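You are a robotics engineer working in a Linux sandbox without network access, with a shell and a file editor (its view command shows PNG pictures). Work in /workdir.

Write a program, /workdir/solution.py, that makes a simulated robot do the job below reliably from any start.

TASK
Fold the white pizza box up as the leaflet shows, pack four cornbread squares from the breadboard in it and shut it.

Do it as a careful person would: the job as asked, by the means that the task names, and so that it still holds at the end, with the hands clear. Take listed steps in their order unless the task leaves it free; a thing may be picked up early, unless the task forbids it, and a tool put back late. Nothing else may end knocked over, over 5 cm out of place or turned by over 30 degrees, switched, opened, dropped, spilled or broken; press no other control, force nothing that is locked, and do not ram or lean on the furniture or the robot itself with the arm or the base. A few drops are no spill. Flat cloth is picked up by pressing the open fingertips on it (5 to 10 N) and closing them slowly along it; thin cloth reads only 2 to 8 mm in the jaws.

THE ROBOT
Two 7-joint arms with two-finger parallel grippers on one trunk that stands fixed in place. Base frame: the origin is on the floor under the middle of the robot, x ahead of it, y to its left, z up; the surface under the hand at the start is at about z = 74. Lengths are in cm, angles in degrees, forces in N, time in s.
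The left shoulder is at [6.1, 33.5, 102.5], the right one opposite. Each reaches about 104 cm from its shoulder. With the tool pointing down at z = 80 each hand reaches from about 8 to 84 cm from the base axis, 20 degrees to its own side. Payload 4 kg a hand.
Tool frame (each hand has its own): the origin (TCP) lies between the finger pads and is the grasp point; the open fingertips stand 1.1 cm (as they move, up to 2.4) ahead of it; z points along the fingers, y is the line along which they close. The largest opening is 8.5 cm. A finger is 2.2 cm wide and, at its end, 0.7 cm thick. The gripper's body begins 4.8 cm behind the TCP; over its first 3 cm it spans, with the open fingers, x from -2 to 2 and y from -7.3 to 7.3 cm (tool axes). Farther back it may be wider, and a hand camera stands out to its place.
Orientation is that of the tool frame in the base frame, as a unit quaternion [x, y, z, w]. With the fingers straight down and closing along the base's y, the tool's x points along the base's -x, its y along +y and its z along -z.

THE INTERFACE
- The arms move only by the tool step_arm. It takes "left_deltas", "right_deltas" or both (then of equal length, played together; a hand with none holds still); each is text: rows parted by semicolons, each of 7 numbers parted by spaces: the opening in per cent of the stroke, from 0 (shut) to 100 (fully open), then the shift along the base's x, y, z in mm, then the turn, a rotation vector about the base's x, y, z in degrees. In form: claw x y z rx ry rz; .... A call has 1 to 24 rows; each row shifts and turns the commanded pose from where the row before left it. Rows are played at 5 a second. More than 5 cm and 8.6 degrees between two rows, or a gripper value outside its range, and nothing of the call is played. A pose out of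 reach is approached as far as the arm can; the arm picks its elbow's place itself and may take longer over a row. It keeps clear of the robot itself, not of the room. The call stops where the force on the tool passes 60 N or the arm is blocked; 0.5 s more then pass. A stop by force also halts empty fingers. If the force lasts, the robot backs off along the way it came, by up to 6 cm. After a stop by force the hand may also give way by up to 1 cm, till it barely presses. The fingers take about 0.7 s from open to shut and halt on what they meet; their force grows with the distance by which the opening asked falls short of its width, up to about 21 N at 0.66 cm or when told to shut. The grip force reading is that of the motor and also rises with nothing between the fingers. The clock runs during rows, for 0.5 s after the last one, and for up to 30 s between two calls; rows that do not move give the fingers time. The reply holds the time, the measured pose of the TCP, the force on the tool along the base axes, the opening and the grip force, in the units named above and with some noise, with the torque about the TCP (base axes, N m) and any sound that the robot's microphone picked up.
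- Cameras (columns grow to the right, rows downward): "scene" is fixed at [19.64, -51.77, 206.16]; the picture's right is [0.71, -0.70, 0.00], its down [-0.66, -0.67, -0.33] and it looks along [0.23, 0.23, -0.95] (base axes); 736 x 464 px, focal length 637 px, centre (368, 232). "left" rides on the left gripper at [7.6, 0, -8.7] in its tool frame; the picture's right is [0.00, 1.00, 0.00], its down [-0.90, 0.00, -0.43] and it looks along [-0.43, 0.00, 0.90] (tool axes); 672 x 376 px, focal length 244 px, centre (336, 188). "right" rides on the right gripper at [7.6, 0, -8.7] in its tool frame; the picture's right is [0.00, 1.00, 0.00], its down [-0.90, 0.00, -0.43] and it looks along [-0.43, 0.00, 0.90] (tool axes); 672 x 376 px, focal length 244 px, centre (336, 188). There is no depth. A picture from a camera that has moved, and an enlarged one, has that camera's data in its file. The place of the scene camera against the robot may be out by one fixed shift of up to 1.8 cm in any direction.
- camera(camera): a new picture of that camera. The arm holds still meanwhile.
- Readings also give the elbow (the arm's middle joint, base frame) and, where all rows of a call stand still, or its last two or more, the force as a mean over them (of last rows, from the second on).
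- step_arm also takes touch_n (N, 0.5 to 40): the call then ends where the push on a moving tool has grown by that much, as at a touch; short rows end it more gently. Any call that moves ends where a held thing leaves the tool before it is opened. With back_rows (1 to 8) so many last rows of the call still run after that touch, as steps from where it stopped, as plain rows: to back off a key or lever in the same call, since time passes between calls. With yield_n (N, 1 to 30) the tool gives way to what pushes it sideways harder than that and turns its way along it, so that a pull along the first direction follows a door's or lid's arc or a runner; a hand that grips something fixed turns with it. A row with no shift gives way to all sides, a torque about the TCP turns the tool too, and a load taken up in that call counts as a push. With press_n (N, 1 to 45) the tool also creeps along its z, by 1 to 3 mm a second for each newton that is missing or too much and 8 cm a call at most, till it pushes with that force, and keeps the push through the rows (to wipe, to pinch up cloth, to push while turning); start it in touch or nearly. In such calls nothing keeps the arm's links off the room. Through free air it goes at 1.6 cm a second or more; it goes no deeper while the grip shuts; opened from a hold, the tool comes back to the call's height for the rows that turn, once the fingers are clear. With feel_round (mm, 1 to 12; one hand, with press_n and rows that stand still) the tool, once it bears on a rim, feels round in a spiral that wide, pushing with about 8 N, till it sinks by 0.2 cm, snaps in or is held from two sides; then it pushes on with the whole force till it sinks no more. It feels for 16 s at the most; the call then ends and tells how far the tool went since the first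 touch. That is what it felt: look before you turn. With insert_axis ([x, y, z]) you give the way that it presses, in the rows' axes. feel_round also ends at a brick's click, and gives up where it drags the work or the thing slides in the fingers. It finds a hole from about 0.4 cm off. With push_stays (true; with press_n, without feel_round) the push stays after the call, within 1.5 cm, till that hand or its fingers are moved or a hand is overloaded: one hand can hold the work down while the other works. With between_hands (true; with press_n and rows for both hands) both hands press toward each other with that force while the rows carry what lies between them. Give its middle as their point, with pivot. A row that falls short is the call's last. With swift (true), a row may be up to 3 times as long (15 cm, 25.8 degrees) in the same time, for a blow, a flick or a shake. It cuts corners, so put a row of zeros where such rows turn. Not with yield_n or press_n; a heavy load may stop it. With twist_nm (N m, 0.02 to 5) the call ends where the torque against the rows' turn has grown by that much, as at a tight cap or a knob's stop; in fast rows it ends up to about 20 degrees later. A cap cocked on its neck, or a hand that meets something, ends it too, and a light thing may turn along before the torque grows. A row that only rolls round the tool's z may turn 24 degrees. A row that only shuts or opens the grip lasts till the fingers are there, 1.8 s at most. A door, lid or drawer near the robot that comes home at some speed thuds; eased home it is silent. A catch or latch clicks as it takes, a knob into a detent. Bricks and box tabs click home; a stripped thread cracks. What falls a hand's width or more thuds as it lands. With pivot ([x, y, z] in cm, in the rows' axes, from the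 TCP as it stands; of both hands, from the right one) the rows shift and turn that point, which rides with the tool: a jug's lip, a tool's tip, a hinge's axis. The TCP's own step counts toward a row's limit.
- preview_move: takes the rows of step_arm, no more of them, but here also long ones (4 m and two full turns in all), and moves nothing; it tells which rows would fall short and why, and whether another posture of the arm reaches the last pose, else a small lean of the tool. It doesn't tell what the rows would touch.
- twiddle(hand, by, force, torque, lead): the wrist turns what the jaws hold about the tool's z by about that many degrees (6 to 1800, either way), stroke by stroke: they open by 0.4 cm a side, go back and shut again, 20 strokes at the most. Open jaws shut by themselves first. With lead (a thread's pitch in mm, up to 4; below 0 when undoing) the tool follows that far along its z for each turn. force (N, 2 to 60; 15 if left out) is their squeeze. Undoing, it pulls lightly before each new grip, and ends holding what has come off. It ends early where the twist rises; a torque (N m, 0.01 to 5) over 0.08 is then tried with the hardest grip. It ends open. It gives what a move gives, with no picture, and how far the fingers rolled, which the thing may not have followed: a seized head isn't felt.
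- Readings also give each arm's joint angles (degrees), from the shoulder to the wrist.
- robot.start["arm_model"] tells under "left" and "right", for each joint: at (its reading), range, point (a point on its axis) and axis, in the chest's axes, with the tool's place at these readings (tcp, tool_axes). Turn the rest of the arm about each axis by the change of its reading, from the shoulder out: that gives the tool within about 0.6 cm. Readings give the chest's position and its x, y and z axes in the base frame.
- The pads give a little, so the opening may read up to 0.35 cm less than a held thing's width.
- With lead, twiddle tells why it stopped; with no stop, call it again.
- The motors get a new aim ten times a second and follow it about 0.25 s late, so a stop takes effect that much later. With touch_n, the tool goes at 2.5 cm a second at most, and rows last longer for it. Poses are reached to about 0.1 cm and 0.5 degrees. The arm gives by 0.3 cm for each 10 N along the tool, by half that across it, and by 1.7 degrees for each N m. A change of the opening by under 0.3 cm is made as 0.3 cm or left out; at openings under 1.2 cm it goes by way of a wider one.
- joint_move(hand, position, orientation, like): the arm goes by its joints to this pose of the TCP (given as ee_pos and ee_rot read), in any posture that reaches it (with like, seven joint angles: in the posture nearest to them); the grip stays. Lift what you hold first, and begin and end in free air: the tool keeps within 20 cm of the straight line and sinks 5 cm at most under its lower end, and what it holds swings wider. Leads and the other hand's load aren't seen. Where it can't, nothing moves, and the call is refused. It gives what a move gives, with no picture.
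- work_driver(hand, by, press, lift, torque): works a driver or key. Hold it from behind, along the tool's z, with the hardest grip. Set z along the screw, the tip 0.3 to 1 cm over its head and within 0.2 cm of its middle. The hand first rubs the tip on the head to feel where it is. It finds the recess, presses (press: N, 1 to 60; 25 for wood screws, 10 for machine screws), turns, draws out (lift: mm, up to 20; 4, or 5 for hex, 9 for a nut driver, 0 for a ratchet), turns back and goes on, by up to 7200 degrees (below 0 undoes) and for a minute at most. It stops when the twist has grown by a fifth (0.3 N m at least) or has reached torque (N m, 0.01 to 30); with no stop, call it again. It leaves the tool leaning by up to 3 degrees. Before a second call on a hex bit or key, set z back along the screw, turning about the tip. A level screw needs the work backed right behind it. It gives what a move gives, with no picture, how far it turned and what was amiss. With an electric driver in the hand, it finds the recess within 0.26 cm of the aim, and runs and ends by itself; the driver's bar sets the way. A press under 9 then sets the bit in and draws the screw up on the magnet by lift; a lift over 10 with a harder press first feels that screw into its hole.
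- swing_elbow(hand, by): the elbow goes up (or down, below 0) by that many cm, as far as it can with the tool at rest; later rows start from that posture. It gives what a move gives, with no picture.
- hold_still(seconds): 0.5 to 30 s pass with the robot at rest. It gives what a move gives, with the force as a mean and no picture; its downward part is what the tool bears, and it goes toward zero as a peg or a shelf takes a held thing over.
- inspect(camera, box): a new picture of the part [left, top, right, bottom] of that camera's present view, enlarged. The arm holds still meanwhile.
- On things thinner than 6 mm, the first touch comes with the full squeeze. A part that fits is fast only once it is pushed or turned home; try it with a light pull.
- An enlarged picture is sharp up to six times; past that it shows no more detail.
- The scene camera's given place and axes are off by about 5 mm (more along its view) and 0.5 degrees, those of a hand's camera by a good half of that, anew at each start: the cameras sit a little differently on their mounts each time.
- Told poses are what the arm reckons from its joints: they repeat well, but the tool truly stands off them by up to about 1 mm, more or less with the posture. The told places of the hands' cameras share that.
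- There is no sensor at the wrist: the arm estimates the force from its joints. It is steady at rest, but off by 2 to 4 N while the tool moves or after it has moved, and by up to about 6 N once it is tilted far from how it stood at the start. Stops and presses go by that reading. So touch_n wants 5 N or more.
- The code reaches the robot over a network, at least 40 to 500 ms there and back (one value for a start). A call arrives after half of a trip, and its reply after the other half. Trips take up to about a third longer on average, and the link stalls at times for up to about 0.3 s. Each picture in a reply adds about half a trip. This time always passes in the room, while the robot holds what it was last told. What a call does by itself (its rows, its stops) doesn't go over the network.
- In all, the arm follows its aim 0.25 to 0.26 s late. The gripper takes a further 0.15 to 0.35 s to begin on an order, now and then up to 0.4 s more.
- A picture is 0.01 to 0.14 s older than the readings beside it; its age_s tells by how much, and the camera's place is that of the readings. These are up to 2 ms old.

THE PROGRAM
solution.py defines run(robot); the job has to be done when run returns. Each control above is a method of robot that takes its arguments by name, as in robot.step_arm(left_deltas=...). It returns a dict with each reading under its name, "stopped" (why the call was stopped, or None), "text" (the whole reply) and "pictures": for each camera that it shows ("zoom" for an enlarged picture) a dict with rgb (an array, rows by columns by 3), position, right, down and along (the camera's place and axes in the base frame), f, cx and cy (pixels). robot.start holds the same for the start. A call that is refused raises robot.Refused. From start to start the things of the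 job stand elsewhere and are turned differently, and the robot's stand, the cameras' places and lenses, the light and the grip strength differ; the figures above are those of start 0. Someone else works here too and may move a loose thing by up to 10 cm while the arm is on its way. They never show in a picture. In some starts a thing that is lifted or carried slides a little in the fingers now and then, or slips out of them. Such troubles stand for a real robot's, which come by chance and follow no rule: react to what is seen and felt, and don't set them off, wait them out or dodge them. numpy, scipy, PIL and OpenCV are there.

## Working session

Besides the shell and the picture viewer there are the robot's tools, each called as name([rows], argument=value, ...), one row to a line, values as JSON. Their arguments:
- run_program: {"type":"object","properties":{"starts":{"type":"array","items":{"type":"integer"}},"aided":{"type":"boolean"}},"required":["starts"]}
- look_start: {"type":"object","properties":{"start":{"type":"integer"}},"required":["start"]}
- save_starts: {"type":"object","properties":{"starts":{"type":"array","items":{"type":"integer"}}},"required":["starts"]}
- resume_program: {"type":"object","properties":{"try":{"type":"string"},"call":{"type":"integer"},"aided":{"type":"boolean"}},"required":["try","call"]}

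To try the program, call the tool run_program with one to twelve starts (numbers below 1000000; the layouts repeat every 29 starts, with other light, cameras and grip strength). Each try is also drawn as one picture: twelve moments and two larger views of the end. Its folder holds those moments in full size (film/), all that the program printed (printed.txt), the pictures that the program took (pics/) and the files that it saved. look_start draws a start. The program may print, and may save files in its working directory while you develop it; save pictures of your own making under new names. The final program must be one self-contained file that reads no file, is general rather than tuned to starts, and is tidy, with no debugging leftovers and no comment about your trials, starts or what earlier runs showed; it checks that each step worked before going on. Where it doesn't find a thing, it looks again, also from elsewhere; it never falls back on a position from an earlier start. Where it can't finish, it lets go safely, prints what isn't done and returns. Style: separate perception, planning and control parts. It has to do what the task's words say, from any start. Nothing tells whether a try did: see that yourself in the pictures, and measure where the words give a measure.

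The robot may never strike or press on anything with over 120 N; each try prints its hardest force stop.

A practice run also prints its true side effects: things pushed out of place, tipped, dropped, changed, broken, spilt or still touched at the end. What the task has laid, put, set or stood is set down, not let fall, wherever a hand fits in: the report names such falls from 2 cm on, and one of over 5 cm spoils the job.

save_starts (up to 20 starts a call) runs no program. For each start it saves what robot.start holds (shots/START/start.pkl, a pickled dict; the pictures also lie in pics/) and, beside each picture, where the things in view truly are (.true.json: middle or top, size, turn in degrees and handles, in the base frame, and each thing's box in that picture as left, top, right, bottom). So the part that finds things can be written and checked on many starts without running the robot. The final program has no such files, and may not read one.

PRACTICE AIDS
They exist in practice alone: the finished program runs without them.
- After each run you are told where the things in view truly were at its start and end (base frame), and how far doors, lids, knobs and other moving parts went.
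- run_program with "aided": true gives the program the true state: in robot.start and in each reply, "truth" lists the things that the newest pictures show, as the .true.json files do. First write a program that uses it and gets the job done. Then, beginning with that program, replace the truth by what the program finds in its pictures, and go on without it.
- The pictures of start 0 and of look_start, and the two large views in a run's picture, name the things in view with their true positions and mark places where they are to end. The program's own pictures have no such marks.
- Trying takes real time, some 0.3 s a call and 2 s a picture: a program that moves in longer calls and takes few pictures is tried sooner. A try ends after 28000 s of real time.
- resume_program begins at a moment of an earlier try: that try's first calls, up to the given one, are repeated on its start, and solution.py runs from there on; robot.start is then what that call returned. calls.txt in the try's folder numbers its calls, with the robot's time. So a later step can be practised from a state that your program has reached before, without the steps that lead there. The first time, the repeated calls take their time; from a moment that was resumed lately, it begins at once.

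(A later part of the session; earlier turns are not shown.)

```bash
cd /workdir && cat src/a_geom.py src/b_see.py
```

```text
import itertools
import re

import cv2
import numpy as np
from scipy.optimize import least_squares
from scipy.spatial.transform import Rotation


class Trouble(Exception):
    """A step did not go as it should."""


# ======================================================================================
# Geometry: lengths in cm, angles in degrees
# ======================================================================================
EX, EY, UP = np.eye(3)
TABLE_Z = 74.0


def vec(*values):
    return np.array(values, float)


def unit(v):
    return np.asarray(v, float) / np.linalg.norm(v)


def wrap(angle):
    return (angle + 180) % 360 - 180


def azimuth(v):
    return np.degrees(np.arctan2(v[1], v[0]))


def cos_sin(angle):
    return np.cos(np.radians(angle)), np.sin(np.radians(angle))


def heading(angle):
    return vec(*cos_sin(angle), 0)


def rotation(vector):
    return cv2.Rodrigues(np.radians(np.asarray(vector, float)))[0]


def turn(axis, angle):
    return rotation(unit(axis) * angle)


def rotation_vector(R):
    return np.degrees(Rotation.from_matrix(R).as_rotvec())


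def axes(z, x):
    """The orientation whose z is the given one and whose x is as near as can be to x."""
    z = unit(z)
    x = unit(x - z * (x @ z))
    return np.column_stack([x, np.cross(z, x), z])


# ======================================================================================
# The box: rigid panels on creases, described as the flat blank lies
# (origin under the middle of the base, x along the front wall, y toward the lid)
# ======================================================================================
CARD = 0.3
SIDE_X, BASE_Y, EAR_Y, WALL = 8.65, 9.16, 8.82, 4.95
LID_Y, WING_X, FLAP_Y, TUCK = 14.05, 8.2, 31.38, 4.17


def both_sides(half):
    return half + [(-x, y) for x, y in reversed(half)]


def make_panels():
    """name: (parent, middle of its crease, direction away from the crease, outline)"""
    panels = {
        "base": (None, None, None, both_sides([(SIDE_X, -BASE_Y), (SIDE_X, BASE_Y)])),
        "front": ("base", (0, -BASE_Y), -EY, both_sides([(8.8, -14.08), (8.8, -BASE_Y)])),
        "top": ("front", (0, -14.08), -EY, both_sides([(8.4, -14.72), (8.4, -14.08)])),
        "inner": ("top", (0, -14.72), -EY, both_sides([(8.1, -19.45), (8.4, -14.72)])),
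        "back": ("base", (0, BASE_Y), EY, both_sides([(8.7, BASE_Y), (8.7, LID_Y)])),
        "lid": ("back", (0, LID_Y), EY, both_sides([(8.3, LID_Y), (8.3, FLAP_Y)])),
        "flap": ("lid", (0, FLAP_Y), EY, both_sides([(7.8, FLAP_Y), (6.6, 35.57)])),
    }
    side = [(SIDE_X, -8.85), (13.6, -8.85), (13.6, 8.85), (SIDE_X, 8.85)]
    ear = [(9.0, EAR_Y), (13.4, EAR_Y), (13.4, 12.63), (12.4, 14.6), (9.0, 14.6)]
    wing = [(WING_X, 14.77), (9.28, 15.03), (10.33, 15.92), (11.29, 17.24), (12.35, 19.33),
            (12.35, 29.24), (WING_X, 30.87)]
    for sx in (1, -1):
        panels["side", sx] = ("base", (sx * SIDE_X, 0), sx * EX, [(sx * x, y) for x, y in side])
        panels["wing", sx] = ("lid", (sx * WING_X, 24), sx * EX, [(sx * x, y) for x, y in wing])
        for sy in (1, -1):
            panels["ear", sx, sy] = (("side", sx), (sx * 11.2, sy * EAR_Y), sy * EY,
                                     [(sx * x, sy * y) for x, y in ear])
    return panels


PANELS = make_panels()
SIDES, WINGS = ([(name, 1), (name, -1)] for name in ("side", "wing"))
CORNERS = [vec(*[(x, y, z) for x, y in panel[3] for z in (0, CARD)]) for panel in PANELS.values()]
CAKE, BEVEL, BOARD = (4.6, 5.2, 3.0), 0.33, 1.0


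class Box:
    """Where the box lies on the table and how far each crease is folded."""

    def __init__(self, x, y, yaw, folds=None):
        self.centre, self.yaw, self.folds = vec(x, y, TABLE_Z), yaw, dict(folds or {})
        self.R = turn(UP, yaw)

    def folded(self, folds):
        return Box(*self.centre[:2], self.yaw, {**self.folds, **folds})

    def angle(self, panel):
        return self.folds.get(panel, 0.0)

    def moved(self, x, y, yaw):
        return Box(x, y, yaw, self.folds)

    def point(self, x, y, z=0.0):
        return self.centre + self.R @ vec(x, y, z)

    def local(self, points):
        return (points - self.centre) @ self.R

    def frame(self, panel):
        """(R, t) that takes the flat blank's coordinates on this panel into the room."""
        parent, crease, out, _ = PANELS[panel]
        if parent is None:
            return self.R, self.centre
        R, t = self.frame(parent)
        fold, pivot = rotation(vec(out[1], -out[0], 0) * self.angle(panel)), vec(*crease, CARD / 2)
        return R @ fold, t + R @ (pivot - fold @ pivot)

    def solids(self):
        """The corners of each panel, in the room."""
        frames = [self.frame(panel) for panel in PANELS]
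        return [corners @ R.T + t for corners, (R, t) in zip(CORNERS, frames)]

    def rims(self):
        """Points along the edges of all panels."""
        return np.vstack([np.linspace(a, b, int(np.linalg.norm(b - a) / 1.5) + 2)
                          for corners in self.solids() for a, b in zip(corners[::2], np.roll(corners[::2], 1, axis=0))])


class Square:
    """A cornbread square: the middle of its underside, its heading and its size."""

    def __init__(self, x, y, z, yaw, size=CAKE):
        self.foot, self.yaw, self.size = vec(x, y, z), yaw, vec(*size)

    def solids(self):
        signs = vec(*itertools.product((-1, 1), repeat=3))
        corners = np.vstack([signs * (self.size / 2 - BEVEL * (1 - face)) for face in np.eye(3)])
        return [corners @ turn(UP, self.yaw).T + self.foot + self.size[2] / 2 * UP]


# ======================================================================================
# Perception
# ======================================================================================
MOUNT_ERROR = vec(0.3, 0.3, 0.3, 0.3, 0.3, 0.3)      # of a hand's camera: shift and turn
MAP_ORIGIN, MAP_CELL, MAP_SHAPE = vec(0, -100), 0.5, (230, 320)
NEAREST_X = 31.0                                     # the hands do no work nearer to the trunk
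MAP_XY = MAP_ORIGIN + MAP_CELL * np.moveaxis(np.indices(MAP_SHAPE), 0, -1)


def sample(image, pixels, nearest=False):
    pixels = np.asarray(pixels, np.float32)
    return cv2.remap(image.astype(np.float32), pixels[..., 0], pixels[..., 1],
                     cv2.INTER_NEAREST if nearest else cv2.INTER_LINEAR)


class View:
    """One picture, with the colour ratios that tell card, wood and cake apart."""

    def __init__(self, picture, error=np.zeros(6), opening=None):
        self.place = vec(*picture["position"])
        self.axes = vec(picture["right"], picture["down"], picture["along"])
        self.focus, self.middle, self.error = picture["f"], vec(picture["cx"], picture["cy"]) - 0.5, error
        red, green, blue = np.moveaxis(cv2.GaussianBlur(picture["rgb"].astype(np.float32), (0, 0), 0.7) + 1, 2, 0)
        self.red, self.green, self.blue = red, green / red, blue / red
        row, column = np.indices(red.shape)
        self.clear = np.ones(red.shape, bool)
        if opening is not None:
            aside = abs(column - self.middle[0])
            self.clear = (row < 203 + 0.45 * np.maximum(0, aside - 30 - 11 * opening)) | (aside < 9 * opening) & (row < 325)
        pale = self.blue > np.where(red > 245, 0.85, 0.70)
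        self.wood = self.clear & ~pale & (self.blue > 0.28) & (self.green > 0.66) & (self.green < 1.02)
        self.card = self.clear & pale & (self.green > 0.85) & (self.green < 1.15) & (red > 35)
        self.wood_blue = np.median(self.blue[self.wood]) if self.wood.any() else 0.5
        self.bare = self.wood & ((self.blue < 1.2 * self.wood_blue) | (red > 245) & (self.blue < 0.75))
        self.cake = self.clear & (self.blue < 0.82 * self.wood_blue) & (self.green > 0.48) & (self.green < 0.95)
        self.glow = np.log(red) - 1.5 * np.log(np.where(self.green > 0.45, self.blue, 1).clip(0.5 * self.wood_blue, 1))

    def camera(self, error=None):
        error = self.error if error is None else error
        return self.place + error[:3] @ self.axes, rotation(error[3:]) @ self.axes

    def project(self, points, error=None):
        place, camera_axes = self.camera(error)
        seen = (points - place) @ camera_axes.T
        return self.middle + self.focus * seen[..., :2] / np.maximum(seen[..., 2:], 1.0)

    def on_level(self, pixel, z):
        place, camera_axes = self.camera()
        ray = np.append((pixel - self.middle) / self.focus, 1) @ camera_axes
        return place + ray * (z - place[2]) / ray[2]

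    def on_map(self, image, z=TABLE_Z):
        """The image as it lies on the table top, or on another level."""
        return sample(image, self.project(np.dstack([MAP_XY, np.full(MAP_SHAPE, z)])))

    def hull(self, corners):
        pixels = self.project(corners)
        return pixels, cv2.convexHull(pixels.astype(np.float32), clockwise=False, returnPoints=False)[:, 0]

    def cover(self, solids):
        """Which pixels the solids cover."""
        mask = np.zeros(self.red.shape, np.uint8)
        for pixels, hull in map(self.hull, solids):
            cv2.fillConvexPoly(mask, np.round(16 * pixels[hull]).astype(np.int32), 1, shift=4)
        return mask

    def outline(self, solids):
        """Points on the outline of the solids, as blends of their corners, and its normals."""
        blends, normals, first = [], [], 0
        for corners in solids:
            pixels, hull = self.hull(corners)
            for a, b in zip(hull, np.roll(hull, -1)):
                side = pixels[b] - pixels[a]
                length = np.linalg.norm(side)
                for along in np.arange(3.0, min(length, 600) - 2.5, 3.0):
                    blends.append((first + a, first + b, along / length))
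                    normals.append(vec(side[1], -side[0]) / length)
            first += len(corners)
        blends, normals = np.reshape(blends, (-1, 3)), np.reshape(normals, (-1, 2))
        beyond = self.project(blend(solids, blends)) + 2.5 * normals
        keep = sample(self.clear & ~self.cover(solids).astype(bool), beyond[None], nearest=True)[0] > 0
        return blends[keep], normals[keep]

    def edges(self, image, pixels, normals, reach, least):
        """Along each normal, where the image falls most steeply, and whether it does so clearly."""
        steps = np.arange(-reach - 2, reach + 2.1, 0.5)
        profile = sample(image, pixels[:, None] + steps[:, None] * normals[:, None])
        fall = profile[:, :-6] - profile[:, 6:]
        steps = steps[3:-3]
        peak = np.argmax(fall * (1 - 0.3 * (steps / (reach + 1)) ** 2), axis=1)
        height = fall[np.arange(len(peak)), peak]
        weight = np.maximum(fall - 0.6 * height[:, None], 0) * (abs(steps - steps[peak, None]) < 2.6) + 1e-9
        offset = weight @ steps / weight.sum(axis=1)
        return pixels + offset[:, None] * normals, height > least

    def card_edges(self, pixels, normals, reach):
        found, clear = self.edges(np.clip(self.blue, 0.3, 1.05), pixels, normals, reach, 0.10)
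        inside, outside = (sample(mask, (found + by * normals)[None])[0] > 0.4
                           for mask, by in ((self.card, -2.5), (self.wood, 3.5)))
        return found, clear & inside & outside

    def cake_edges(self, pixels, normals, reach):
        found, clear = self.edges(self.glow, pixels, normals, reach, 0.2)
        return found, clear & (sample(self.cake, (found - 3 * normals)[None])[0] > 0.4)


def blend(solids, blends):
    corners = np.vstack(solids)
    a, b = corners[blends[:, 0].astype(int)], corners[blends[:, 1].astype(int)]
    return a + blends[:, 2:] * (b - a)


def fit_outline(views, build, start, spread, find_edges, reaches):
    """Moves a model till its outline lies on the edges in the pictures.

    build(values) gives the solids and the camera's error (None: as known). The result is the
    values and the number of outline points that lie on an edge, and of those in view.
    """
    values = start = vec(*start)
    for reach in reaches:
        solids, error = build(values)
        matches = []
        for view in views:
            view.error = view.error if error is None else error
            blends, normals = view.outline(solids)
            if len(blends):
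                found, good = find_edges(view, view.project(blend(solids, blends)), normals, reach)
                matches.append((view, blends[good], normals[good], found[good], len(good)))

        def misses(values):
            solids, error = build(values)
            return np.concatenate([[]] + [((view.project(blend(solids, blends), error) - found) * normals).sum(axis=1)
                                          for view, blends, normals, found, _ in matches])

        def residuals(values):
            miss = misses(values)
            return np.r_[miss / np.sqrt(1 + (4 * miss / reach) ** 2) / 1.5, (values - start) / spread]

        values = least_squares(residuals, values, x_scale=np.minimum(spread, 2), max_nfev=8).x
    return values, int((abs(misses(values)) < 1.3).sum()), sum(match[4] for match in matches)


def likeness(view):
    return view.card.astype(np.float32) - view.wood


def search_box(views, box, turns, reach):
    """The place near the given one where the box's shape best fits what is white on the table."""
    white = sum(view.on_map(likeness(view)) for view in views).clip(-1, 1)
    shape = np.zeros(MAP_SHAPE, np.uint8)
    eye = views[0].place
    middle = vec(*MAP_SHAPE) / 2
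    for corners in box.solids():
        cast = eye[:2] + (corners[:, :2] - eye[:2]) * (eye[2] - TABLE_Z) / np.maximum(eye[2] - corners[:, 2:], 5)
        cells = (cast - box.centre[:2]) / MAP_CELL + middle
        cv2.fillConvexPoly(shape, cv2.convexHull(np.round(cells[:, ::-1]).astype(np.int32)), 1)
    ring = cv2.dilate(shape, np.ones((11, 11))) - shape
    pattern = (shape / shape.sum() - ring / ring.sum()).astype(np.float32)
    near = np.linalg.norm(MAP_XY - box.centre[:2], axis=2) < reach
    best = (-np.inf, box)
    for angle in turns:
        turned = cv2.warpAffine(pattern, cv2.getRotationMatrix2D(tuple(middle[::-1]), angle, 1), MAP_SHAPE[::-1])
        score = np.where(near, cv2.filter2D(white, -1, turned, borderType=cv2.BORDER_CONSTANT), -np.inf)
        cell = np.unravel_index(score.argmax(), MAP_SHAPE)
        if score[cell] > best[0]:
            best = (score[cell], box.moved(*MAP_XY[cell], wrap(box.yaw + angle)))
    return best[1]


def search_fold(views, box, panel):
    """The box with this crease at the angle that best fits what is white in the pictures."""
    whites = [likeness(view) for view in views]

    def fit(angle):
        solids = box.folded({panel: angle}).solids()
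        return sum((view.cover(solids) * white).sum() for view, white in zip(views, whites)) - abs(angle - box.angle(panel))

    return box.folded({panel: max([box.angle(panel), *range(0, 100, 5)], key=fit)})


def fit_box(views, box, panels=(), with_camera=False):
    """The box with its place and these creases fitted, and how much of its outline was found."""
    def make(values):
        return Box(*values[:3], {**box.folds, **dict(zip(panels, values[3:]))})

    start = [*box.centre[:2], box.yaw] + [box.angle(panel) for panel in panels] + [0.0] * 6 * with_camera
    spread = np.r_[3, 3, 10, [8] * len(panels), MOUNT_ERROR[:6 * with_camera]]
    values, found, count = fit_outline(
        views, lambda values: (make(values).solids(), values[-6:] if with_camera else None),
        start, spread, View.card_edges, (9, 5, 3, 2.5))
    if with_camera:
        for view in views:
            view.error = values[-6:]
    return make(values), found / max(count, 60)


def refit_box(views, box, changed):
    """Finds the box again after work on it: the best of several ways in which it may have changed."""
    guesses = [box, search_box(views, box, range(-40, 41, 4), 14)]
    for panel in changed:
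        guesses += [search_fold(views, guess, panel) for guess in guesses]
    distinct = {(*np.round(guess.centre), round(guess.yaw / 4), *map(guess.angle, changed)): guess for guess in guesses[::-1]}
    return max((fit_box(views, guess, creases_in_sight(guess)) for guess in distinct.values()), key=lambda fit: fit[1])


def creases_in_sight(box):
    """The creases that have been worked on and that shape the outline of the box."""
    panels = [panel for panel in (*SIDES, *WINGS, "flap", "back", "lid") if panel in box.folds]
    panels += [panel for panel in ("front", "inner") if panel in box.folds][:1]
    return panels + [("ear", sx, sy) for sx in (1, -1) for sy in (1, -1)
                     if box.angle(("side", sx)) > 50 and box.angle(("ear", sx, sy)) < 60]


def calibrate(views, box, doubt):
    """The error in a camera's stated place and axes, from its pictures of the box."""
    error = fit_outline(views, lambda error: (box.solids(), error), np.zeros(6), doubt * MOUNT_ERROR,
                        View.card_edges, (14, 9, 5, 3))[0]
    for view in views:
        view.error = error
    return error


def on_dark_ground(view, square):
    """Whether the square stands on the board, which is darker than it, as the table and the card are not."""
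    rim = vec(*[np.clip(1.5 * heading(angle), -1, 1) for angle in range(0, 360, 10)]) * (square.size / 2 + 0.7)
    pixels = view.project(rim @ turn(UP, square.yaw).T + square.foot)[None]
    cover = view.cover(square.solids()) > 0
    ground = sample(view.red, pixels)[sample(view.clear & ~cover, pixels) > 0.99]
    return not (len(ground) and cover.any()) or np.percentile(ground, 40) < 0.8 * np.median(view.red[cover])


def fit_square(view, x, y):
    """The square near (x, y) that best fits the picture, and how much of its outline was found."""
    def fit(start, spread, reaches):
        values, found, count = fit_outline([view], lambda values: (Square(*values).solids(), None),
                                           start, spread, View.cake_edges, reaches)
        return found / max(count, 12), tuple(values)

    size = view.focus / np.linalg.norm(vec(x, y, TABLE_Z + 3) - view.place)
    rough = max(fit((x, y, TABLE_Z + BOARD, yaw), vec(2, 2, 0.01, 30), (size, size / 2)) for yaw in (0, 45, 90, 135))[1]
    z = TABLE_Z + BOARD * on_dark_ground(view, Square(*rough))
    share, values = max(fit((*rough[:2], z, rough[3] + yaw), vec(2, 2, 0.01, 30), (size, size / 2, 3, 2.5))
                        for yaw in (0, 90))
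    return Square(*values), share


def find_squares(view):
    """The cornbread squares in a picture: warm spots that are brighter than what lies around."""
    level = TABLE_Z + 2.5
    seen, glow, cake = (view.on_map(image, level) for image in (view.clear, view.glow * view.clear, view.cake))
    radius = np.linalg.norm(np.indices((21, 21)) - 10, axis=0) * MAP_CELL

    def mean(image, where):
        kernel = where.astype(np.float32) / where.sum()
        return cv2.filter2D(image, -1, kernel) / np.maximum(cv2.filter2D(seen, -1, kernel), 1e-3)

    disc, ring = radius < 2.1, (radius > 3.4) & (radius < 4.6)
    whole = cv2.blur(seen, (11, 11)) > 0.8
    contrast = np.where(whole & (mean(cake, disc) > 0.7), mean(glow, disc) - mean(glow, ring), 0)
    peaks = (contrast > 0.3) & (contrast == cv2.dilate(contrast, np.ones((13, 13))))
    fits = [fit_square(view, x, y) for x, y in MAP_XY[peaks]]
    return [square for square, share in fits if share > 0.6]


def merged(squares):
    """The squares without those that were seen twice."""
    kept = []
    for square in squares:
        kept += [square] * all(np.linalg.norm(square.foot - other.foot) > 3.5 for other in kept)
    return kept


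def flat_cover(solids):
    mask = np.zeros(MAP_SHAPE, np.uint8)
    for corners in solids:
        cells = np.round((corners[:, :2] - MAP_ORIGIN) / MAP_CELL).astype(np.int32)
        cv2.fillConvexPoly(mask, cv2.convexHull(cells[:, ::-1]), 1)
    return mask


def signed_distance(mask):
    outside, inside = (cv2.distanceTransform(part, cv2.DIST_L2, 5) for part in (1 - mask, mask))
    return MAP_CELL * (outside - inside)


class Room:
    """What stands on the table besides the box: the board, the squares, and all that is not seen to be bare."""

    def __init__(self, views, box, squares):
        board = flat_cover(Square(*square.foot, square.yaw, square.size + vec(3.6, 5.6, 0)).solids()[0] for square in squares)
        bare = cv2.dilate(board, np.ones((7, 7))) > 0
        for view in views:
            wood = view.bare | view.wood & (view.red > 245)
            bare |= view.on_map(wood | cv2.dilate(view.cover(box.solids()), np.ones((7, 7))) & view.clear) > 0.5
        tall = (~bare & (MAP_XY[..., 0] > NEAREST_X)).astype(np.uint8)
        tall = cv2.morphologyEx(cv2.morphologyEx(tall, cv2.MORPH_OPEN, np.ones((5, 5))), cv2.MORPH_CLOSE, np.ones((9, 9)))
        cakes = flat_cover(square.solids()[0] for square in squares)
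        self.layers = [(signed_distance(mask), TABLE_Z + height)
                       for mask, height in ((tall, 12), (cakes, BOARD + CAKE[2]), (board, BOARD))]

    def clearance(self, points):
        """How far each point is from the nearest of these things."""
        cells = np.round((points[..., :2] - MAP_ORIGIN) / MAP_CELL).astype(int).clip(0, vec(*MAP_SHAPE).astype(int) - 1)
        offsets = [(distance[cells[..., 0], cells[..., 1]], points[..., 2] - top) for distance, top in self.layers]
        return np.min([np.where(above > 0, np.hypot(np.maximum(beside, 0), above), beside) for beside, above in offsets], axis=0)


def wood_instead(view, box):
    """The area in square cm of bare table that shows where the box should be."""
    scale = view.focus / np.linalg.norm(box.point(0, 0) - view.place)
    inside = vec(*[box.point(x, y, z) for x in (-7, 7) for y in (-9.5, 8) for z in (0, 3.3)])
    rim, spot = (np.ones((int(size * scale) + 2,) * 2) for size in (1.4, 0.6))
    expected = cv2.erode(view.cover(box.solids()), rim) & ~view.cover([inside])
    return cv2.morphologyEx(expected & view.bare, cv2.MORPH_OPEN, spot).sum() / scale ** 2
```

```bash
cd /workdir && cat src/c_plan.py
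```

```text
# ======================================================================================
# Planning: hand poses are (position of the TCP, orientation, opening in cm)
# ======================================================================================
HANDS = ("left", "right")
OTHER = {"left": "right", "right": "left"}
SHOULDER = {"left": vec(6.1, 33.5, 102.5), "right": vec(6.1, -33.5, 102.5)}
UPPER_ARM, FOREARM = 42.0, 31.4
WRIST = 31.0                 # from the TCP back to the wrist joint
REACH = (26.0, 72.5)         # from shoulder to wrist
MOST_ROLL = 150.0
CAMERA = vec(7.6, 0, -8.7)
STROKE, PAD = 8.5, 0.6
SPRING = 22.0                # N cm with which a crease resists
GIVE = vec(0.082, 0.05)      # cm per N by which an upright hand gives sideways and upward
HAND_BALLS = np.array([      # x, y, z, radius in the tool frame
    (0, 0, 1.3, 1.1), (0, 0, -1, 1.8), (0, 2.4, -3.5, 2.0), (0, -2.4, -3.5, 2.0), (0, 4.3, -6, 2.3),
    (0, -4.3, -6, 2.3), (0, 0, -7, 3.3), (0, 0, -11, 4.2), (-3.6, 0, -10.2, 2.3), (8, 0, -10, 2.4),
    (6.5, 2.6, -14.5, 3.0), (6.5, -2.6, -14.5, 3.0), (0, 0, -17, 4.8), (0, 0, -24, 5.0), (0, 0, -31, 6.0)])


# ---- poses and what the arms can do ----------------------------------------------------
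def tip_length(opening):
    """How far the fingertips stand ahead of the TCP."""
    return np.interp(opening, [0, 2, 3.5, 5.1, 6.5, 7.5, 8.5], [2.4, 2.38, 2.27, 2.05, 1.75, 1.45, 1.1])


def leaning(x, toward=None, angle=0.0):
    """Fingers down with the camera toward x; the hand then leans by angle."""
    R = axes(-UP, x)
    return turn(np.cross(UP, toward), angle) @ R if angle else R


def tips_at(point, R, opening=0.0, x=0.0, y=0.0):
    """The pose that puts the place (x, y) of the plane of the fingertips on the point."""
    return point - R @ vec(x, y, tip_length(opening)), R, opening


def tip(pose, x=0.0, y=0.0):
    return pose[0] + pose[1] @ vec(x, y, tip_length(pose[2]))


def shifted(pose, by):
    return pose[0] + by, pose[1], pose[2]


def raised(pose, by):
    return shifted(pose, by * UP)


def backed(pose, by):
    return shifted(pose, -by * pose[1][:, 2])


def opened(pose, opening):
    return pose[0], pose[1], opening


def swing_and_twist(R):
    axis = np.cross(-UP, R[:, 2])
    size = np.linalg.norm(axis)
    swing = axis / size * np.degrees(np.arctan2(size, -R[2, 2])) if size > 1e-6 else np.zeros(3)
    return swing, azimuth(rotation(-swing) @ R[:, 0])


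def wrist_offset(hand, pose):
    return pose[0] - WRIST * pose[1][:, 2] - SHOULDER[hand]


def wrist_roll(hand, pose):
    """About the angle of the last joint: 0 with the camera away from the shoulder."""
    return wrap(swing_and_twist(pose[1])[1] - azimuth(wrist_offset(hand, pose)))


def most_roll(hand, poses):
    return max(abs(wrist_roll(hand, pose)) for pose in poses)


def span_margin(spans):
    return np.minimum(spans - REACH[0], REACH[1] - spans)


def reach_margin(hand, poses):
    return span_margin(np.linalg.norm([wrist_offset(hand, pose) for pose in poses], axis=1)).min()


def balls(poses):
    return np.vstack([np.column_stack([pose[0] + HAND_BALLS[:, :3] @ pose[1].T, HAND_BALLS[:, 3]]) for pose in poses])


def arm_balls(hand, poses):
    """The balls of the hand and of the forearm, with the elbow straight up."""
    forearms = []
    for pose in poses:
        wrist = wrist_offset(hand, pose)
        span, (ahead, _, above) = np.linalg.norm(wrist), axes(wrist, UP).T[::-1]
        along = min((span ** 2 + UPPER_ARM ** 2 - FOREARM ** 2) / (2 * span), UPPER_ARM)
        elbow = along * ahead + np.sqrt(UPPER_ARM ** 2 - along ** 2) * above
        forearms += [(*(SHOULDER[hand] + place), 6.5) for place in np.linspace(elbow, wrist, 5)[:-1]]
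    return np.vstack([balls(poses), forearms])


def gap(some, others):
    """The least distance between two sets of balls, or of balls and points."""
    distances = np.linalg.norm(some[:, None, :3] - others[:, :3], axis=2)
    return (distances - some[:, 3:] - others[:, 3:].sum(axis=1)).min(initial=np.inf)


def room_gap(room, some):
    return (room.clearance(some[..., :3]) - some[..., 3]).min(axis=-1)


def steps_between(start, end, step):
    return max(np.linalg.norm(end[0] - start[0]) / step, np.linalg.norm(rotation_vector(end[1] @ start[1].T)) / 8.3, 1)


def part_way(start, end, part):
    return start[0] + part * (end[0] - start[0]), rotation(part * rotation_vector(end[1] @ start[1].T)) @ start[1], end[2]


def within_reach(hand, pose):
    wrist = wrist_offset(hand, pose)
    level = np.hypot(*wrist[:2])
    allowed = np.clip(level, REACH[0] + 2, np.sqrt((REACH[1] - 1) ** 2 - wrist[2] ** 2))
    return shifted(pose, (allowed / level - 1) * wrist * (1, 1, 0))


def route(hand, start, roll, goal, height, other):
    """Up to the height, across with the wrist kept in range and clear of the other hand, and down to the goal."""
    ends = [raised(pose, max(0, height - pose[0][2])) for pose in (start, goal)]
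    (swing0, twist0), (swing1, twist1) = (swing_and_twist(pose[1]) for pose in ends)
    twist0 = azimuth(wrist_offset(hand, start)) + roll + wrap(wrist_roll(hand, start) - roll)
    twist1 = azimuth(wrist_offset(hand, goal)) + wrist_roll(hand, goal)
    swept = abs(twist1 - twist0) + np.linalg.norm(swing1 - swing0)
    count = int(np.ceil(max(np.linalg.norm(ends[1][0] - ends[0][0]) / 4.2, swept / 8, 1)))
    options, obstacle = [], arm_balls(OTHER[hand], [other])
    for bow in sorted(itertools.product(range(-24, 25, 8), repeat=2), key=np.linalg.norm):
        path = [within_reach(hand, (ends[0][0] + u * (ends[1][0] - ends[0][0]) + np.sin(np.pi * u) * vec(*bow, 0),
                                    rotation(swing0 + u * (swing1 - swing0)) @ axes(-UP, heading(twist0 + u * (twist1 - twist0))),
                                    goal[2] if u else start[2]))
                for u in np.linspace(0, 1, count + 1)]
        options.append((gap(arm_balls(hand, path), obstacle) - 0.05 * np.linalg.norm(bow), path))
        if options[-1][0] > min(3, gap(arm_balls(hand, ends), obstacle) - 0.7):
            break
    return max(options, key=lambda option: option[0])[1] + [goal]


def rest_pose(hand):
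    return vec(38, 22 if hand == "left" else -50, 102), leaning(EX), 0.0


def view_pose(hand, target, offset, up, opening=0.0):
    """The camera at the offset from its target, or as nearly so as the arm reaches; up is the picture's top."""
    inward = unit((SHOULDER[hand] - target) * (1, 1, 0))
    for short in range(0, 60, 3):
        eye = target + offset + short * inward
        R = axes(target - eye, up) @ turn(EY, 9)
        pose = eye - R @ CAMERA, R, opening
        if np.linalg.norm(wrist_offset(hand, pose)) < REACH[1] - 2:
            break
    return pose


def holding_pose(box, x, y, toward, angle):
    """Shut fingertips on the flat card at (x, y), the hand leaning with its camera on top."""
    return tips_at(box.point(x, y, CARD), leaning(-toward, toward, angle), x=-0.9)


def base_hold(box, hand):
    """The left hand holds the base down from the front, the right one from the back."""
    side = -1 if hand == "left" else 1
    return holding_pose(box, -1, 4.5 * side, heading(box.yaw + side * 90 + 20), 38)


# ---- creases -----------------------------------------------------------------------------
LENGTH = {"side": WALL, "wing": TUCK, "flap": TUCK, "top": 5.22, "front": 4.92, "back": 4.89}


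def along_panel(angle, radius, outside=0.0):
    """From a crease, radius along a panel at this angle and then toward its outer face."""
    return radius * vec(*cos_sin(angle)) + outside * vec(*cos_sin(angle - 90))


def on_panel(angle, radius, outside=CARD / 2):
    return vec(0, CARD / 2) + along_panel(angle, radius, outside)


class Crease:
    """A crease that lies flat on the table, seen in section: u runs outward, z upward."""

    def __init__(self, box, panel, along=0.0, flip=1):
        _, middle, out, _ = PANELS[panel]
        self.panel, self.out = panel, box.R @ out
        self.axis = flip * np.cross(UP, self.out)
        self.origin = box.point(*middle) + along * np.cross(UP, self.out)
        self.length = LENGTH[panel if isinstance(panel, str) else panel[0]]

    @classmethod
    def for_hand(cls, hand, box, panel, along=0.0):
        """With the hand the way round that rolls its wrist less."""
        return min((cls(box, panel, along, flip) for flip in (1, -1)), key=lambda crease: most_roll(hand, [crease.push(5, 0)]))

    def tips(self, u, z, lean=0.0, opening=0.0, inward=0.0):
        """Fingertips at (u, z), the hand leaning outward; inward picks a place across the tips."""
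        R = leaning(self.axis, self.out, lean)
        return tips_at(self.origin + u * self.out + z * UP, R, opening, y=-inward * np.sign(R[:, 1] @ self.out))

    def push(self, u, z, lean=0.0):
        """The inner edge of the shut fingertips at (u, z)."""
        return self.tips(u, z, lean, inward=PAD)

    def straddle(self, outer, lean, opening, squeeze=0.0):
        """Open fingers with the outer one's tip at the given place."""
        return opened(self.tips(*outer, lean, opening, inward=-opening / 2), max(0.0, opening - squeeze))

    def on_edge(self, angle, thrust, spring, lean=0.0):
        """A finger that bears on the free edge with the thrust and carries it against its spring."""
        return self.push(*(on_panel(angle, self.length, 0.1) - GIVE * along_panel(angle, thrust, spring)), lean)

    def stroke(self, angle, thrust, part=1.0):
        """Like on_edge, with the forces that keep the finger from slipping at this angle."""
        spring = SPRING / self.length * min(1.0, angle / 26)
        if angle > 90:
            thrust = min(thrust, spring / np.tan(np.radians(angle - 90)))
        return self.on_edge(angle, part * thrust, part * spring, np.interp(angle, [87, 130], [0, 12]))

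    def sweep(self, angle, part=1.0):
        """A finger that comes from under the raised panel and pushes on its outer face."""
        if angle <= 90:
            place = vec(on_panel(angle, self.length)[0] + 0.65,
                        np.interp(cos_sin(angle)[1], [0.42, 1], [0.3, self.length - 1.25]))
        else:
            place = on_panel(angle, self.length - 0.9) + np.interp(angle, [90, 125], [1, 0]) * vec(0.65, -0.5)
        spring = part * SPRING / self.length * np.clip((angle - 25) / 20, 0, 1)
        return self.push(*(place - GIVE * along_panel(angle, 0, spring)), np.interp(angle, [87, 130], [0, 12]))

    def outline(self, top):
        """A few poses that stand for the whole of folding the panel to this angle."""
        start = self.push(self.length + 1.5, 0)
        return [start, raised(start, 10)] + [self.stroke(angle, 0, 0) for angle in np.linspace(60, top, 4)]


def rest_angle(top):
    """Where card comes to rest that has been held bent to this angle."""
    return 0.657 * (top - 12.5)


def plan_holds(box, room, panel, along):
    """Ways for the left hand to hold the blank behind this place of a crease: (score, pose, its balls)."""
    _, middle, out, _ = PANELS[panel]
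    rims = np.vstack([box.folded({panel: angle}).rims() for angle in (85, 125)])
    standing = rims[rims[:, 2] > TABLE_Z + 1]
    holds = []
    for back, aside, swing, angle in itertools.product((7, 9, 11, 13), (-3, 0, 3), range(-60, 61, 12), (30, 38, 46, 52)):
        spot = vec(*middle, 0) - back * out + (along + aside) * np.cross(UP, out)
        hold = holding_pose(box, *spot[:2], heading(azimuth(SHOULDER["left"] - box.point(*spot)) + swing), angle)
        parts, margin = balls([hold]), reach_margin("left", [hold, raised(hold, 2)])
        if margin > 0.3 and abs(along + aside) < (9 if panel in SIDES else 6.5):
            clear = min(gap(parts, standing), room_gap(room, parts), 1)
            cost = 0.3 * abs(aside) + 0.06 * angle + 0.1 * back + 0.01 * abs(swing)
            holds += [(min(margin, 3) + 3 * clear - cost, hold, parts)] * int(clear > -0.5)
    return holds


def plan_fold(box, room, panels, tops):
    """How the right hand folds one of these panels while the left holds the blank: (crease, hold, top)."""
    options = []
    for panel in panels:
        for along in (-5.5, -3, 0, 3, 5.5) if panel in SIDES else (-3, 0, 3):
            holds = plan_holds(box, room, panel, along)
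            for flip, top in itertools.product((1, -1), tops):
                crease = Crease(box, panel, along, flip)
                work = crease.outline(top)
                parts, margin = balls(work), reach_margin("right", work)
                clear = min(room_gap(room, parts), tip(work[0])[0] - NEAREST_X + 1.5, 1.5)
                if margin > 1 and clear > -0.7 and most_roll("right", work) < MOST_ROLL:
                    own = min(margin, 4) + 2 * clear + 0.04 * top - 0.15 * abs(along)
                    gaps = [gap(parts, held) for _, _, held in holds]
                    options += [(own + score + min(between, 3) + 2 * min(between, 1), crease, hold, top)
                                for (score, hold, _), between in zip(holds, gaps)
                                if between > -0.8 and backed(hold, WRIST)[0][1] > work[0][0][1] + 4]
    if not options:
        raise Trouble("the hands can't both reach the box")
    return max(options, key=lambda option: option[0])[1:]


class Ear:
    """Poses of a hand that takes an ear from above and turns it about its upright crease."""
    TOP = 142

    def __init__(self, hand, box, panel):
        self.box, self.panel, self.start = box, panel, float(np.clip(box.angle(panel), -8, 60))
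        rolls = {}
        for self.flip in (1, -1):
            rolls[self.flip] = most_roll(hand, self.outline())
        self.flip = min(rolls, key=rolls.get)

    def pose(self, angle, height=2.7, opening=0.0, wall=90.0):
        _, sx, sy = self.panel
        R, t = self.box.folded({("side", sx): wall, self.panel: angle}).frame(self.panel)
        return tips_at(R @ vec(sx * (SIDE_X + height), sy * (EAR_Y + 3.6), CARD / 2) + t, R @ axes(-sx * EX, self.flip * EY), opening)

    def approach(self, height):
        return self.pose(self.start, height, 3.5, self.box.angle(("side", self.panel[1])))

    def outline(self):
        return [self.pose(angle) for angle in np.linspace(0, self.TOP, 5)] + [self.pose(0, 8)]


class Front:
    """Poses of the left hand that roll the front wall, its top and the inner wall over the ears."""

    def __init__(self, box):
        self.box = box
        self.near, self.far = (Crease.for_hand("left", box, "front", along) for along in (3, -4.5))

    @staticmethod
    def inner_point(wall, bend, radius, outside=0.0):
        """A place on the inner wall when it is bent by this much against the front wall."""
        top = np.interp(bend, [60, 110, 143, 155, 165, 172, 180], [0, 10, 12, 36, 56, 70, 90])
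        return on_panel(wall, LENGTH["front"], 0) + along_panel(wall + top, 0.64) + along_panel(wall + bend, radius, outside)

    def grip(self, wall, bend, radius=2.2, opening=0.0):
        return self.near.tips(*self.inner_point(wall, bend, radius), 90 - wall - bend, opening)

    def scoop(self):
        """The open hand gets one finger under the front wall and sets it upright."""
        under = [self.far.straddle(place, 50, STROKE) for place in ((8, 6), (7, 2), (3.9, 2))]
        up = [self.far.straddle(on_panel(wall, 4.3), np.interp(wall, [50, 84], [55, 70]) if wall > 50 else 50 + (wall - 30) / 4, STROKE)
              for wall in np.linspace(30, 84, 10)]
        return under + up + [self.far.straddle(on_panel(84, 4.3), 70, opening) for opening in np.linspace(8.1, 4.9, 9)]

    def roll(self):
        """The other finger then turns the inner wall down, till both pinch the double wall."""
        path = []
        for bend in range(45, 181, 5):
            wall = np.interp(bend, [45, 90, 130, 165], [84, 85, 88, 91])
            inner = self.inner_point(wall, bend, np.interp(bend, [80, 180], [3.8, 3.3]), CARD / 2)
            outer = on_panel(wall, np.interp(bend, [45, 90, 120, 145, 180], [4.3, 3.8, 2.7, 1.9, 1.7]))
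            across, sag = inner - outer, vec(0, np.interp(bend, [60, 100, 130, 160], [0, 0.3, 0.2, 0]))
            path += [self.far.straddle(outer - sag, max(0, azimuth(across * (-1, 1))), np.linalg.norm(across),
                                         np.interp(bend, [60, 100], [0, 0.2]))] * 2
        return path

    def top(self):
        """The right fingertips on the top of the double wall."""
        R = leaning(-self.box.R @ EY, self.box.R @ EX, 28)
        return tips_at(self.box.point(7, 0.5 - BASE_Y, 5.55), R, y=-PAD * np.sign(R[2, 1]))

    def cage(self, opening):
        """The left fingers on both sides of the double wall, out of the lid's way."""
        side = self.box.R @ EX
        return tips_at(self.box.point(4.8, 0.32 - BASE_Y, 4.2), leaning(-side, side, 40), opening)


class Lid:
    """Poses for the lid; its angle is that of the back wall and of its own crease together."""
    SPAN, LENGTH = 7.5, FLAP_Y - LID_Y

    def __init__(self, box):
        self.box, self.crease = box, Crease.for_hand("right", box, "back")
        self.out = self.crease.out

    @staticmethod
    def point(angle, radius, outside=0.0, wall=90.0):
        return on_panel(min(angle, wall), LENGTH["back"], 0) + along_panel(angle, radius, outside)

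    def flap_point(self, angle, flap, radius, outside=0.0, wall=90.0):
        return self.point(angle, self.LENGTH, 0, wall) + along_panel(angle + flap, radius, outside)

    def by_flap(self, angle, flap, radius=2.4, opening=0.0):
        place = self.flap_point(angle, flap, radius, wall=min(0.9 * angle, 89))
        return self.crease.tips(*place, 90 - angle - flap, opening)

    def astride(self, angle):
        """One finger of the open right hand on the lid; near the end the other backs the back wall."""
        if angle >= 146:
            behind = vec(0.25, 3.8)
            place = min((self.point(angle, radius, CARD / 2) for radius in np.arange(4, 9, 0.05)),
                        key=lambda place: abs(np.linalg.norm(place - behind) - self.SPAN))
            lean = azimuth((place - behind) * (-1, 1))
        else:
            place = self.point(angle, np.interp(angle, [40, 70, 100, 146], [16, 14.5, 11, 6.15]), CARD / 2)
            lean = np.interp(angle, [40, 90, 146], [60, 50, 42])
        return self.crease.tips(*place, lean, self.SPAN, inward=self.SPAN / 2 + np.interp(angle, [100, 140], [0.6, 0]))

    def finger(self, u, z):
        """The edge of the left fingertips, from the front, at this place of the back crease's section."""
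        return tips_at(self.box.point(0, BASE_Y + u, z), leaning(-self.out, -self.out, 10), x=-1.1)

    def tucking(self, angle, flap):
        return self.finger(*self.flap_point(angle, flap, 3.0, CARD / 2))


# ---- squares -----------------------------------------------------------------------------
SLOTS = ((-3.4, 3.5), (3.4, 3.5), (-3.4, -3.0), (3.4, -3.0))


def square_grip(foot, ahead, tilt, opening):
    return tips_at(foot + 1.3 * UP + 0.85 * np.tan(np.radians(tilt)) * ahead, leaning(ahead, -ahead, tilt), opening)


def plan_transfer(square, others, box, slot):
    """How the left hand takes a square and sets it down in the box: (grip, place, its width)."""
    rims = box.rims()
    obstacles = np.vstack([rims[rims[:, 2] > TABLE_Z + 1]] + [other.solids()[0] for other in others])
    options = []
    for quarter, tilt in itertools.product(range(4), range(10, 23 if slot[1] < 0 else 39, 4)):
        width = square.size[1 - quarter % 2]
        grip = square_grip(square.foot, heading(square.yaw + 90 * quarter), tilt, width)
        place = square_grip(box.point(*slot, CARD + 0.1), box.R @ EY, tilt, width)
        margin = reach_margin("left", [grip, raised(grip, 7), place, raised(place, 7)])
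        fingers = vec(*[(*tip(grip, y=side * (width / 2 + 1.3)), 0.7) for side in (1, -1)])
        room = gap(np.vstack([fingers, balls([grip])[4:]]), obstacles)
        if margin > 0.5 and most_roll("left", [grip]) < MOST_ROLL:
            score = min(margin, 3) + 3 * min(room, 0.7) - 0.06 * tilt - 3 * width - 0.005 * most_roll("left", [grip])
            options.append((score, grip, place, width))
    return max(options, key=lambda option: option[0])[1:] if options else None


def choose_square(squares, box, slot):
    """The farthest of the squares that the left hand can take to this place, and its grip on it."""
    for square in sorted(squares, key=lambda square: -np.linalg.norm(square.foot - SHOULDER["left"])):
        plan = slot and plan_transfer(square, [other for other in squares if other is not square], box, slot)
        if plan:
            return square, plan[0]
    raise Trouble("no square can be brought into the box")


def free_slot(box, packed):
    """A place in the box for the next square, as near to one of the usual four as there is room."""
    taken = [box.local(square.foot) for square in packed]
    places = [(np.hypot(x - slot[0], y - slot[1]) + 0.1 * index, (x, y))
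              for index, slot in enumerate(SLOTS)
              for x in slot[0] + np.arange(-3, 3.1, 0.25) for y in slot[1] + np.arange(-3, 3.1, 0.25)
              if abs(x) < 4.2 and -4.3 < y < 5.4
              and all(abs(x - other[0]) > 6.2 or abs(y - other[1]) > 5.7 for other in taken)]
    return min(places)[1] if places else None


# ---- where on the table the box is worked on -----------------------------------------------
def side_work(box):
    toward = heading(azimuth(SHOULDER["left"] - box.centre))
    right = Crease.for_hand("right", box, min(SIDES, key=box.angle)).outline(150)
    return {"left": [holding_pose(box, 0, 0, toward, 30), base_hold(box, "left")], "right": right}


def wall_work(box):
    front = Front(box)
    right = [base_hold(box, "right"), front.top()]
    left = [base_hold(box, "left"), front.grip(0, 66), front.grip(58, 62)]
    left += Crease.for_hand("left", box, "top").outline(90) + front.scoop()[::3] + front.roll()[::18]
    for sx in (1, -1):
        right += Ear("right", box, ("ear", sx, 1)).outline()
        left += Ear("left", box, ("ear", sx, -1)).outline()
    return {"left": left, "right": right}


def lid_work(box):
    lid, toward = Lid(box), heading(azimuth(SHOULDER["left"] - box.point(0, 22)))
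    right = [lid.by_flap(angle, 45) for angle in (0, 50, 105)] + [lid.astride(angle) for angle in (30, 171)]
    for panel in WINGS + ["flap"]:
        right += Crease.for_hand("right", box, panel).outline(120)
    left = [raised(holding_pose(box, 0, 22, toward, 42), 8), Front(box).cage(0), lid.tucking(149, 40)]
    left += [raised(square_grip(box.point(*slot), box.R @ EY, 14, 5), 7) for slot in SLOTS]
    return {"left": left, "right": right}


def carried(points, places):
    """Points given in the box's frame, in the room for each of the places (x, y, yaw)."""
    c, s = (value[..., None] for value in cos_sin(places[..., 2]))
    x, y, z = points[:, :3].T
    return np.stack([places[..., :1] + c * x - s * y, places[..., 1:2] + s * x + c * y, TABLE_Z + z + 0 * c], axis=-1)


def shortfall(value, wanted):
    return np.maximum(0, wanted - value) ** 2


def plan_place(box, room, work):
    """Where both hands have the most room and reach for the work; None if the box is well placed."""
    usual = box.moved(48, -20, 180)
    places = vec(*itertools.product(range(40, 57), range(-36, -5), range(150, 211, 5)), (*box.centre[:2], box.yaw))

    def everywhere(points):
        return carried(usual.local(points[:, :3]), places)

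    cost = 0.004 * ((places[:, 0] - 48) ** 2 + (places[:, 1] + 20) ** 2 + wrap(places[:, 2] - 180) ** 2)
    cost += 6 * shortfall(room.clearance(everywhere(usual.rims())).min(axis=1), 1.5)
    for hand, poses in work(usual).items():
        parts = balls(poses)
        parts = parts[parts[:, 2] - parts[:, 3] < TABLE_Z + 14]
        wrists = everywhere(vec(*[SHOULDER[hand] + wrist_offset(hand, pose) for pose in poses]))
        cost += 2 * shortfall(span_margin(np.linalg.norm(wrists - SHOULDER[hand], axis=2)).min(axis=1), 2.5)
        cost += shortfall((room.clearance(everywhere(parts)) - parts[:, 3]).min(axis=1), 1.5)
        cost += 2 * shortfall(everywhere(vec(*map(tip, poses)))[..., 0].min(axis=1), NEAREST_X)
    step = abs(places[cost.argmin()] - places[-1])
    near = max(step[:2]) < 1.2 and abs(wrap(step[2])) < 3.5
    return None if near or cost[-1] < cost.min() + 2.5 else box.moved(*places[cost.argmin()])


def plan_slide(box, goal, room):
    """How the right hand slides the box to the goal by a raised side: (crease, path of the grip)."""
    turned = wrap(goal.yaw - box.yaw)
    u = np.linspace(0, 1, int(max(np.linalg.norm(goal.centre - box.centre) / 1.5, abs(turned) / 4, 6)) + 1)[:, None]
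    bows = vec(*itertools.product(range(-12, 13, 3), range(-12, 13, 3), (-0.9, -0.45, 0, 0.45, 0.9)))[:, None]
    places = (vec(*box.centre[:2], box.yaw) + u * vec(*(goal.centre - box.centre)[:2], turned)
              + u * (1 - u) * bows * (4, 4, turned))

    def everywhere(points):
        return carried(box.local(points[:, :3]), places)

    rims = everywhere(box.rims()[::2])
    cost = 0.01 * np.abs(bows[:, 0]) @ (1, 1, 5) + shortfall(room.clearance(rims).min(axis=2), 1.5).mean(axis=1) * 10
    cost += shortfall(rims[..., 0].min(axis=(1, 2)), 17) + shortfall(places[..., 0].min(axis=1), NEAREST_X + 9)
    options = []
    for sx, flip in itertools.product((1, -1), repeat=2):
        if box.angle(("side", sx)) > 52:
            crease = Crease(box, ("side", sx), 0, flip)
            grip = crease.tips(0, 2.4)
            wrists = everywhere(vec(SHOULDER["right"] + wrist_offset("right", grip)))[:, :, 0] - SHOULDER["right"]
            bearing = np.degrees(np.arctan2(wrists[..., 1], wrists[..., 0]))
            roll = np.abs(wrist_roll("right", grip) + places[..., 2] - box.yaw - bearing + bearing[:, :1]).max(axis=1)
            parts = balls([grip])
            total = (cost + shortfall(span_margin(np.linalg.norm(wrists, axis=2)).min(axis=1), 2) + 0.002 * roll
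                     + shortfall(MOST_ROLL, roll) + shortfall((room.clearance(everywhere(parts)) - parts[:, 3]).min(axis=(1, 2)), 0.5))
            path = [Crease(box.moved(*place), ("side", sx), 0, flip).tips(0, 2.4) for place in places[total.argmin()]]
            options.append((total.min(), crease, path))
    return min(options, key=lambda option: option[0])[1:]
```

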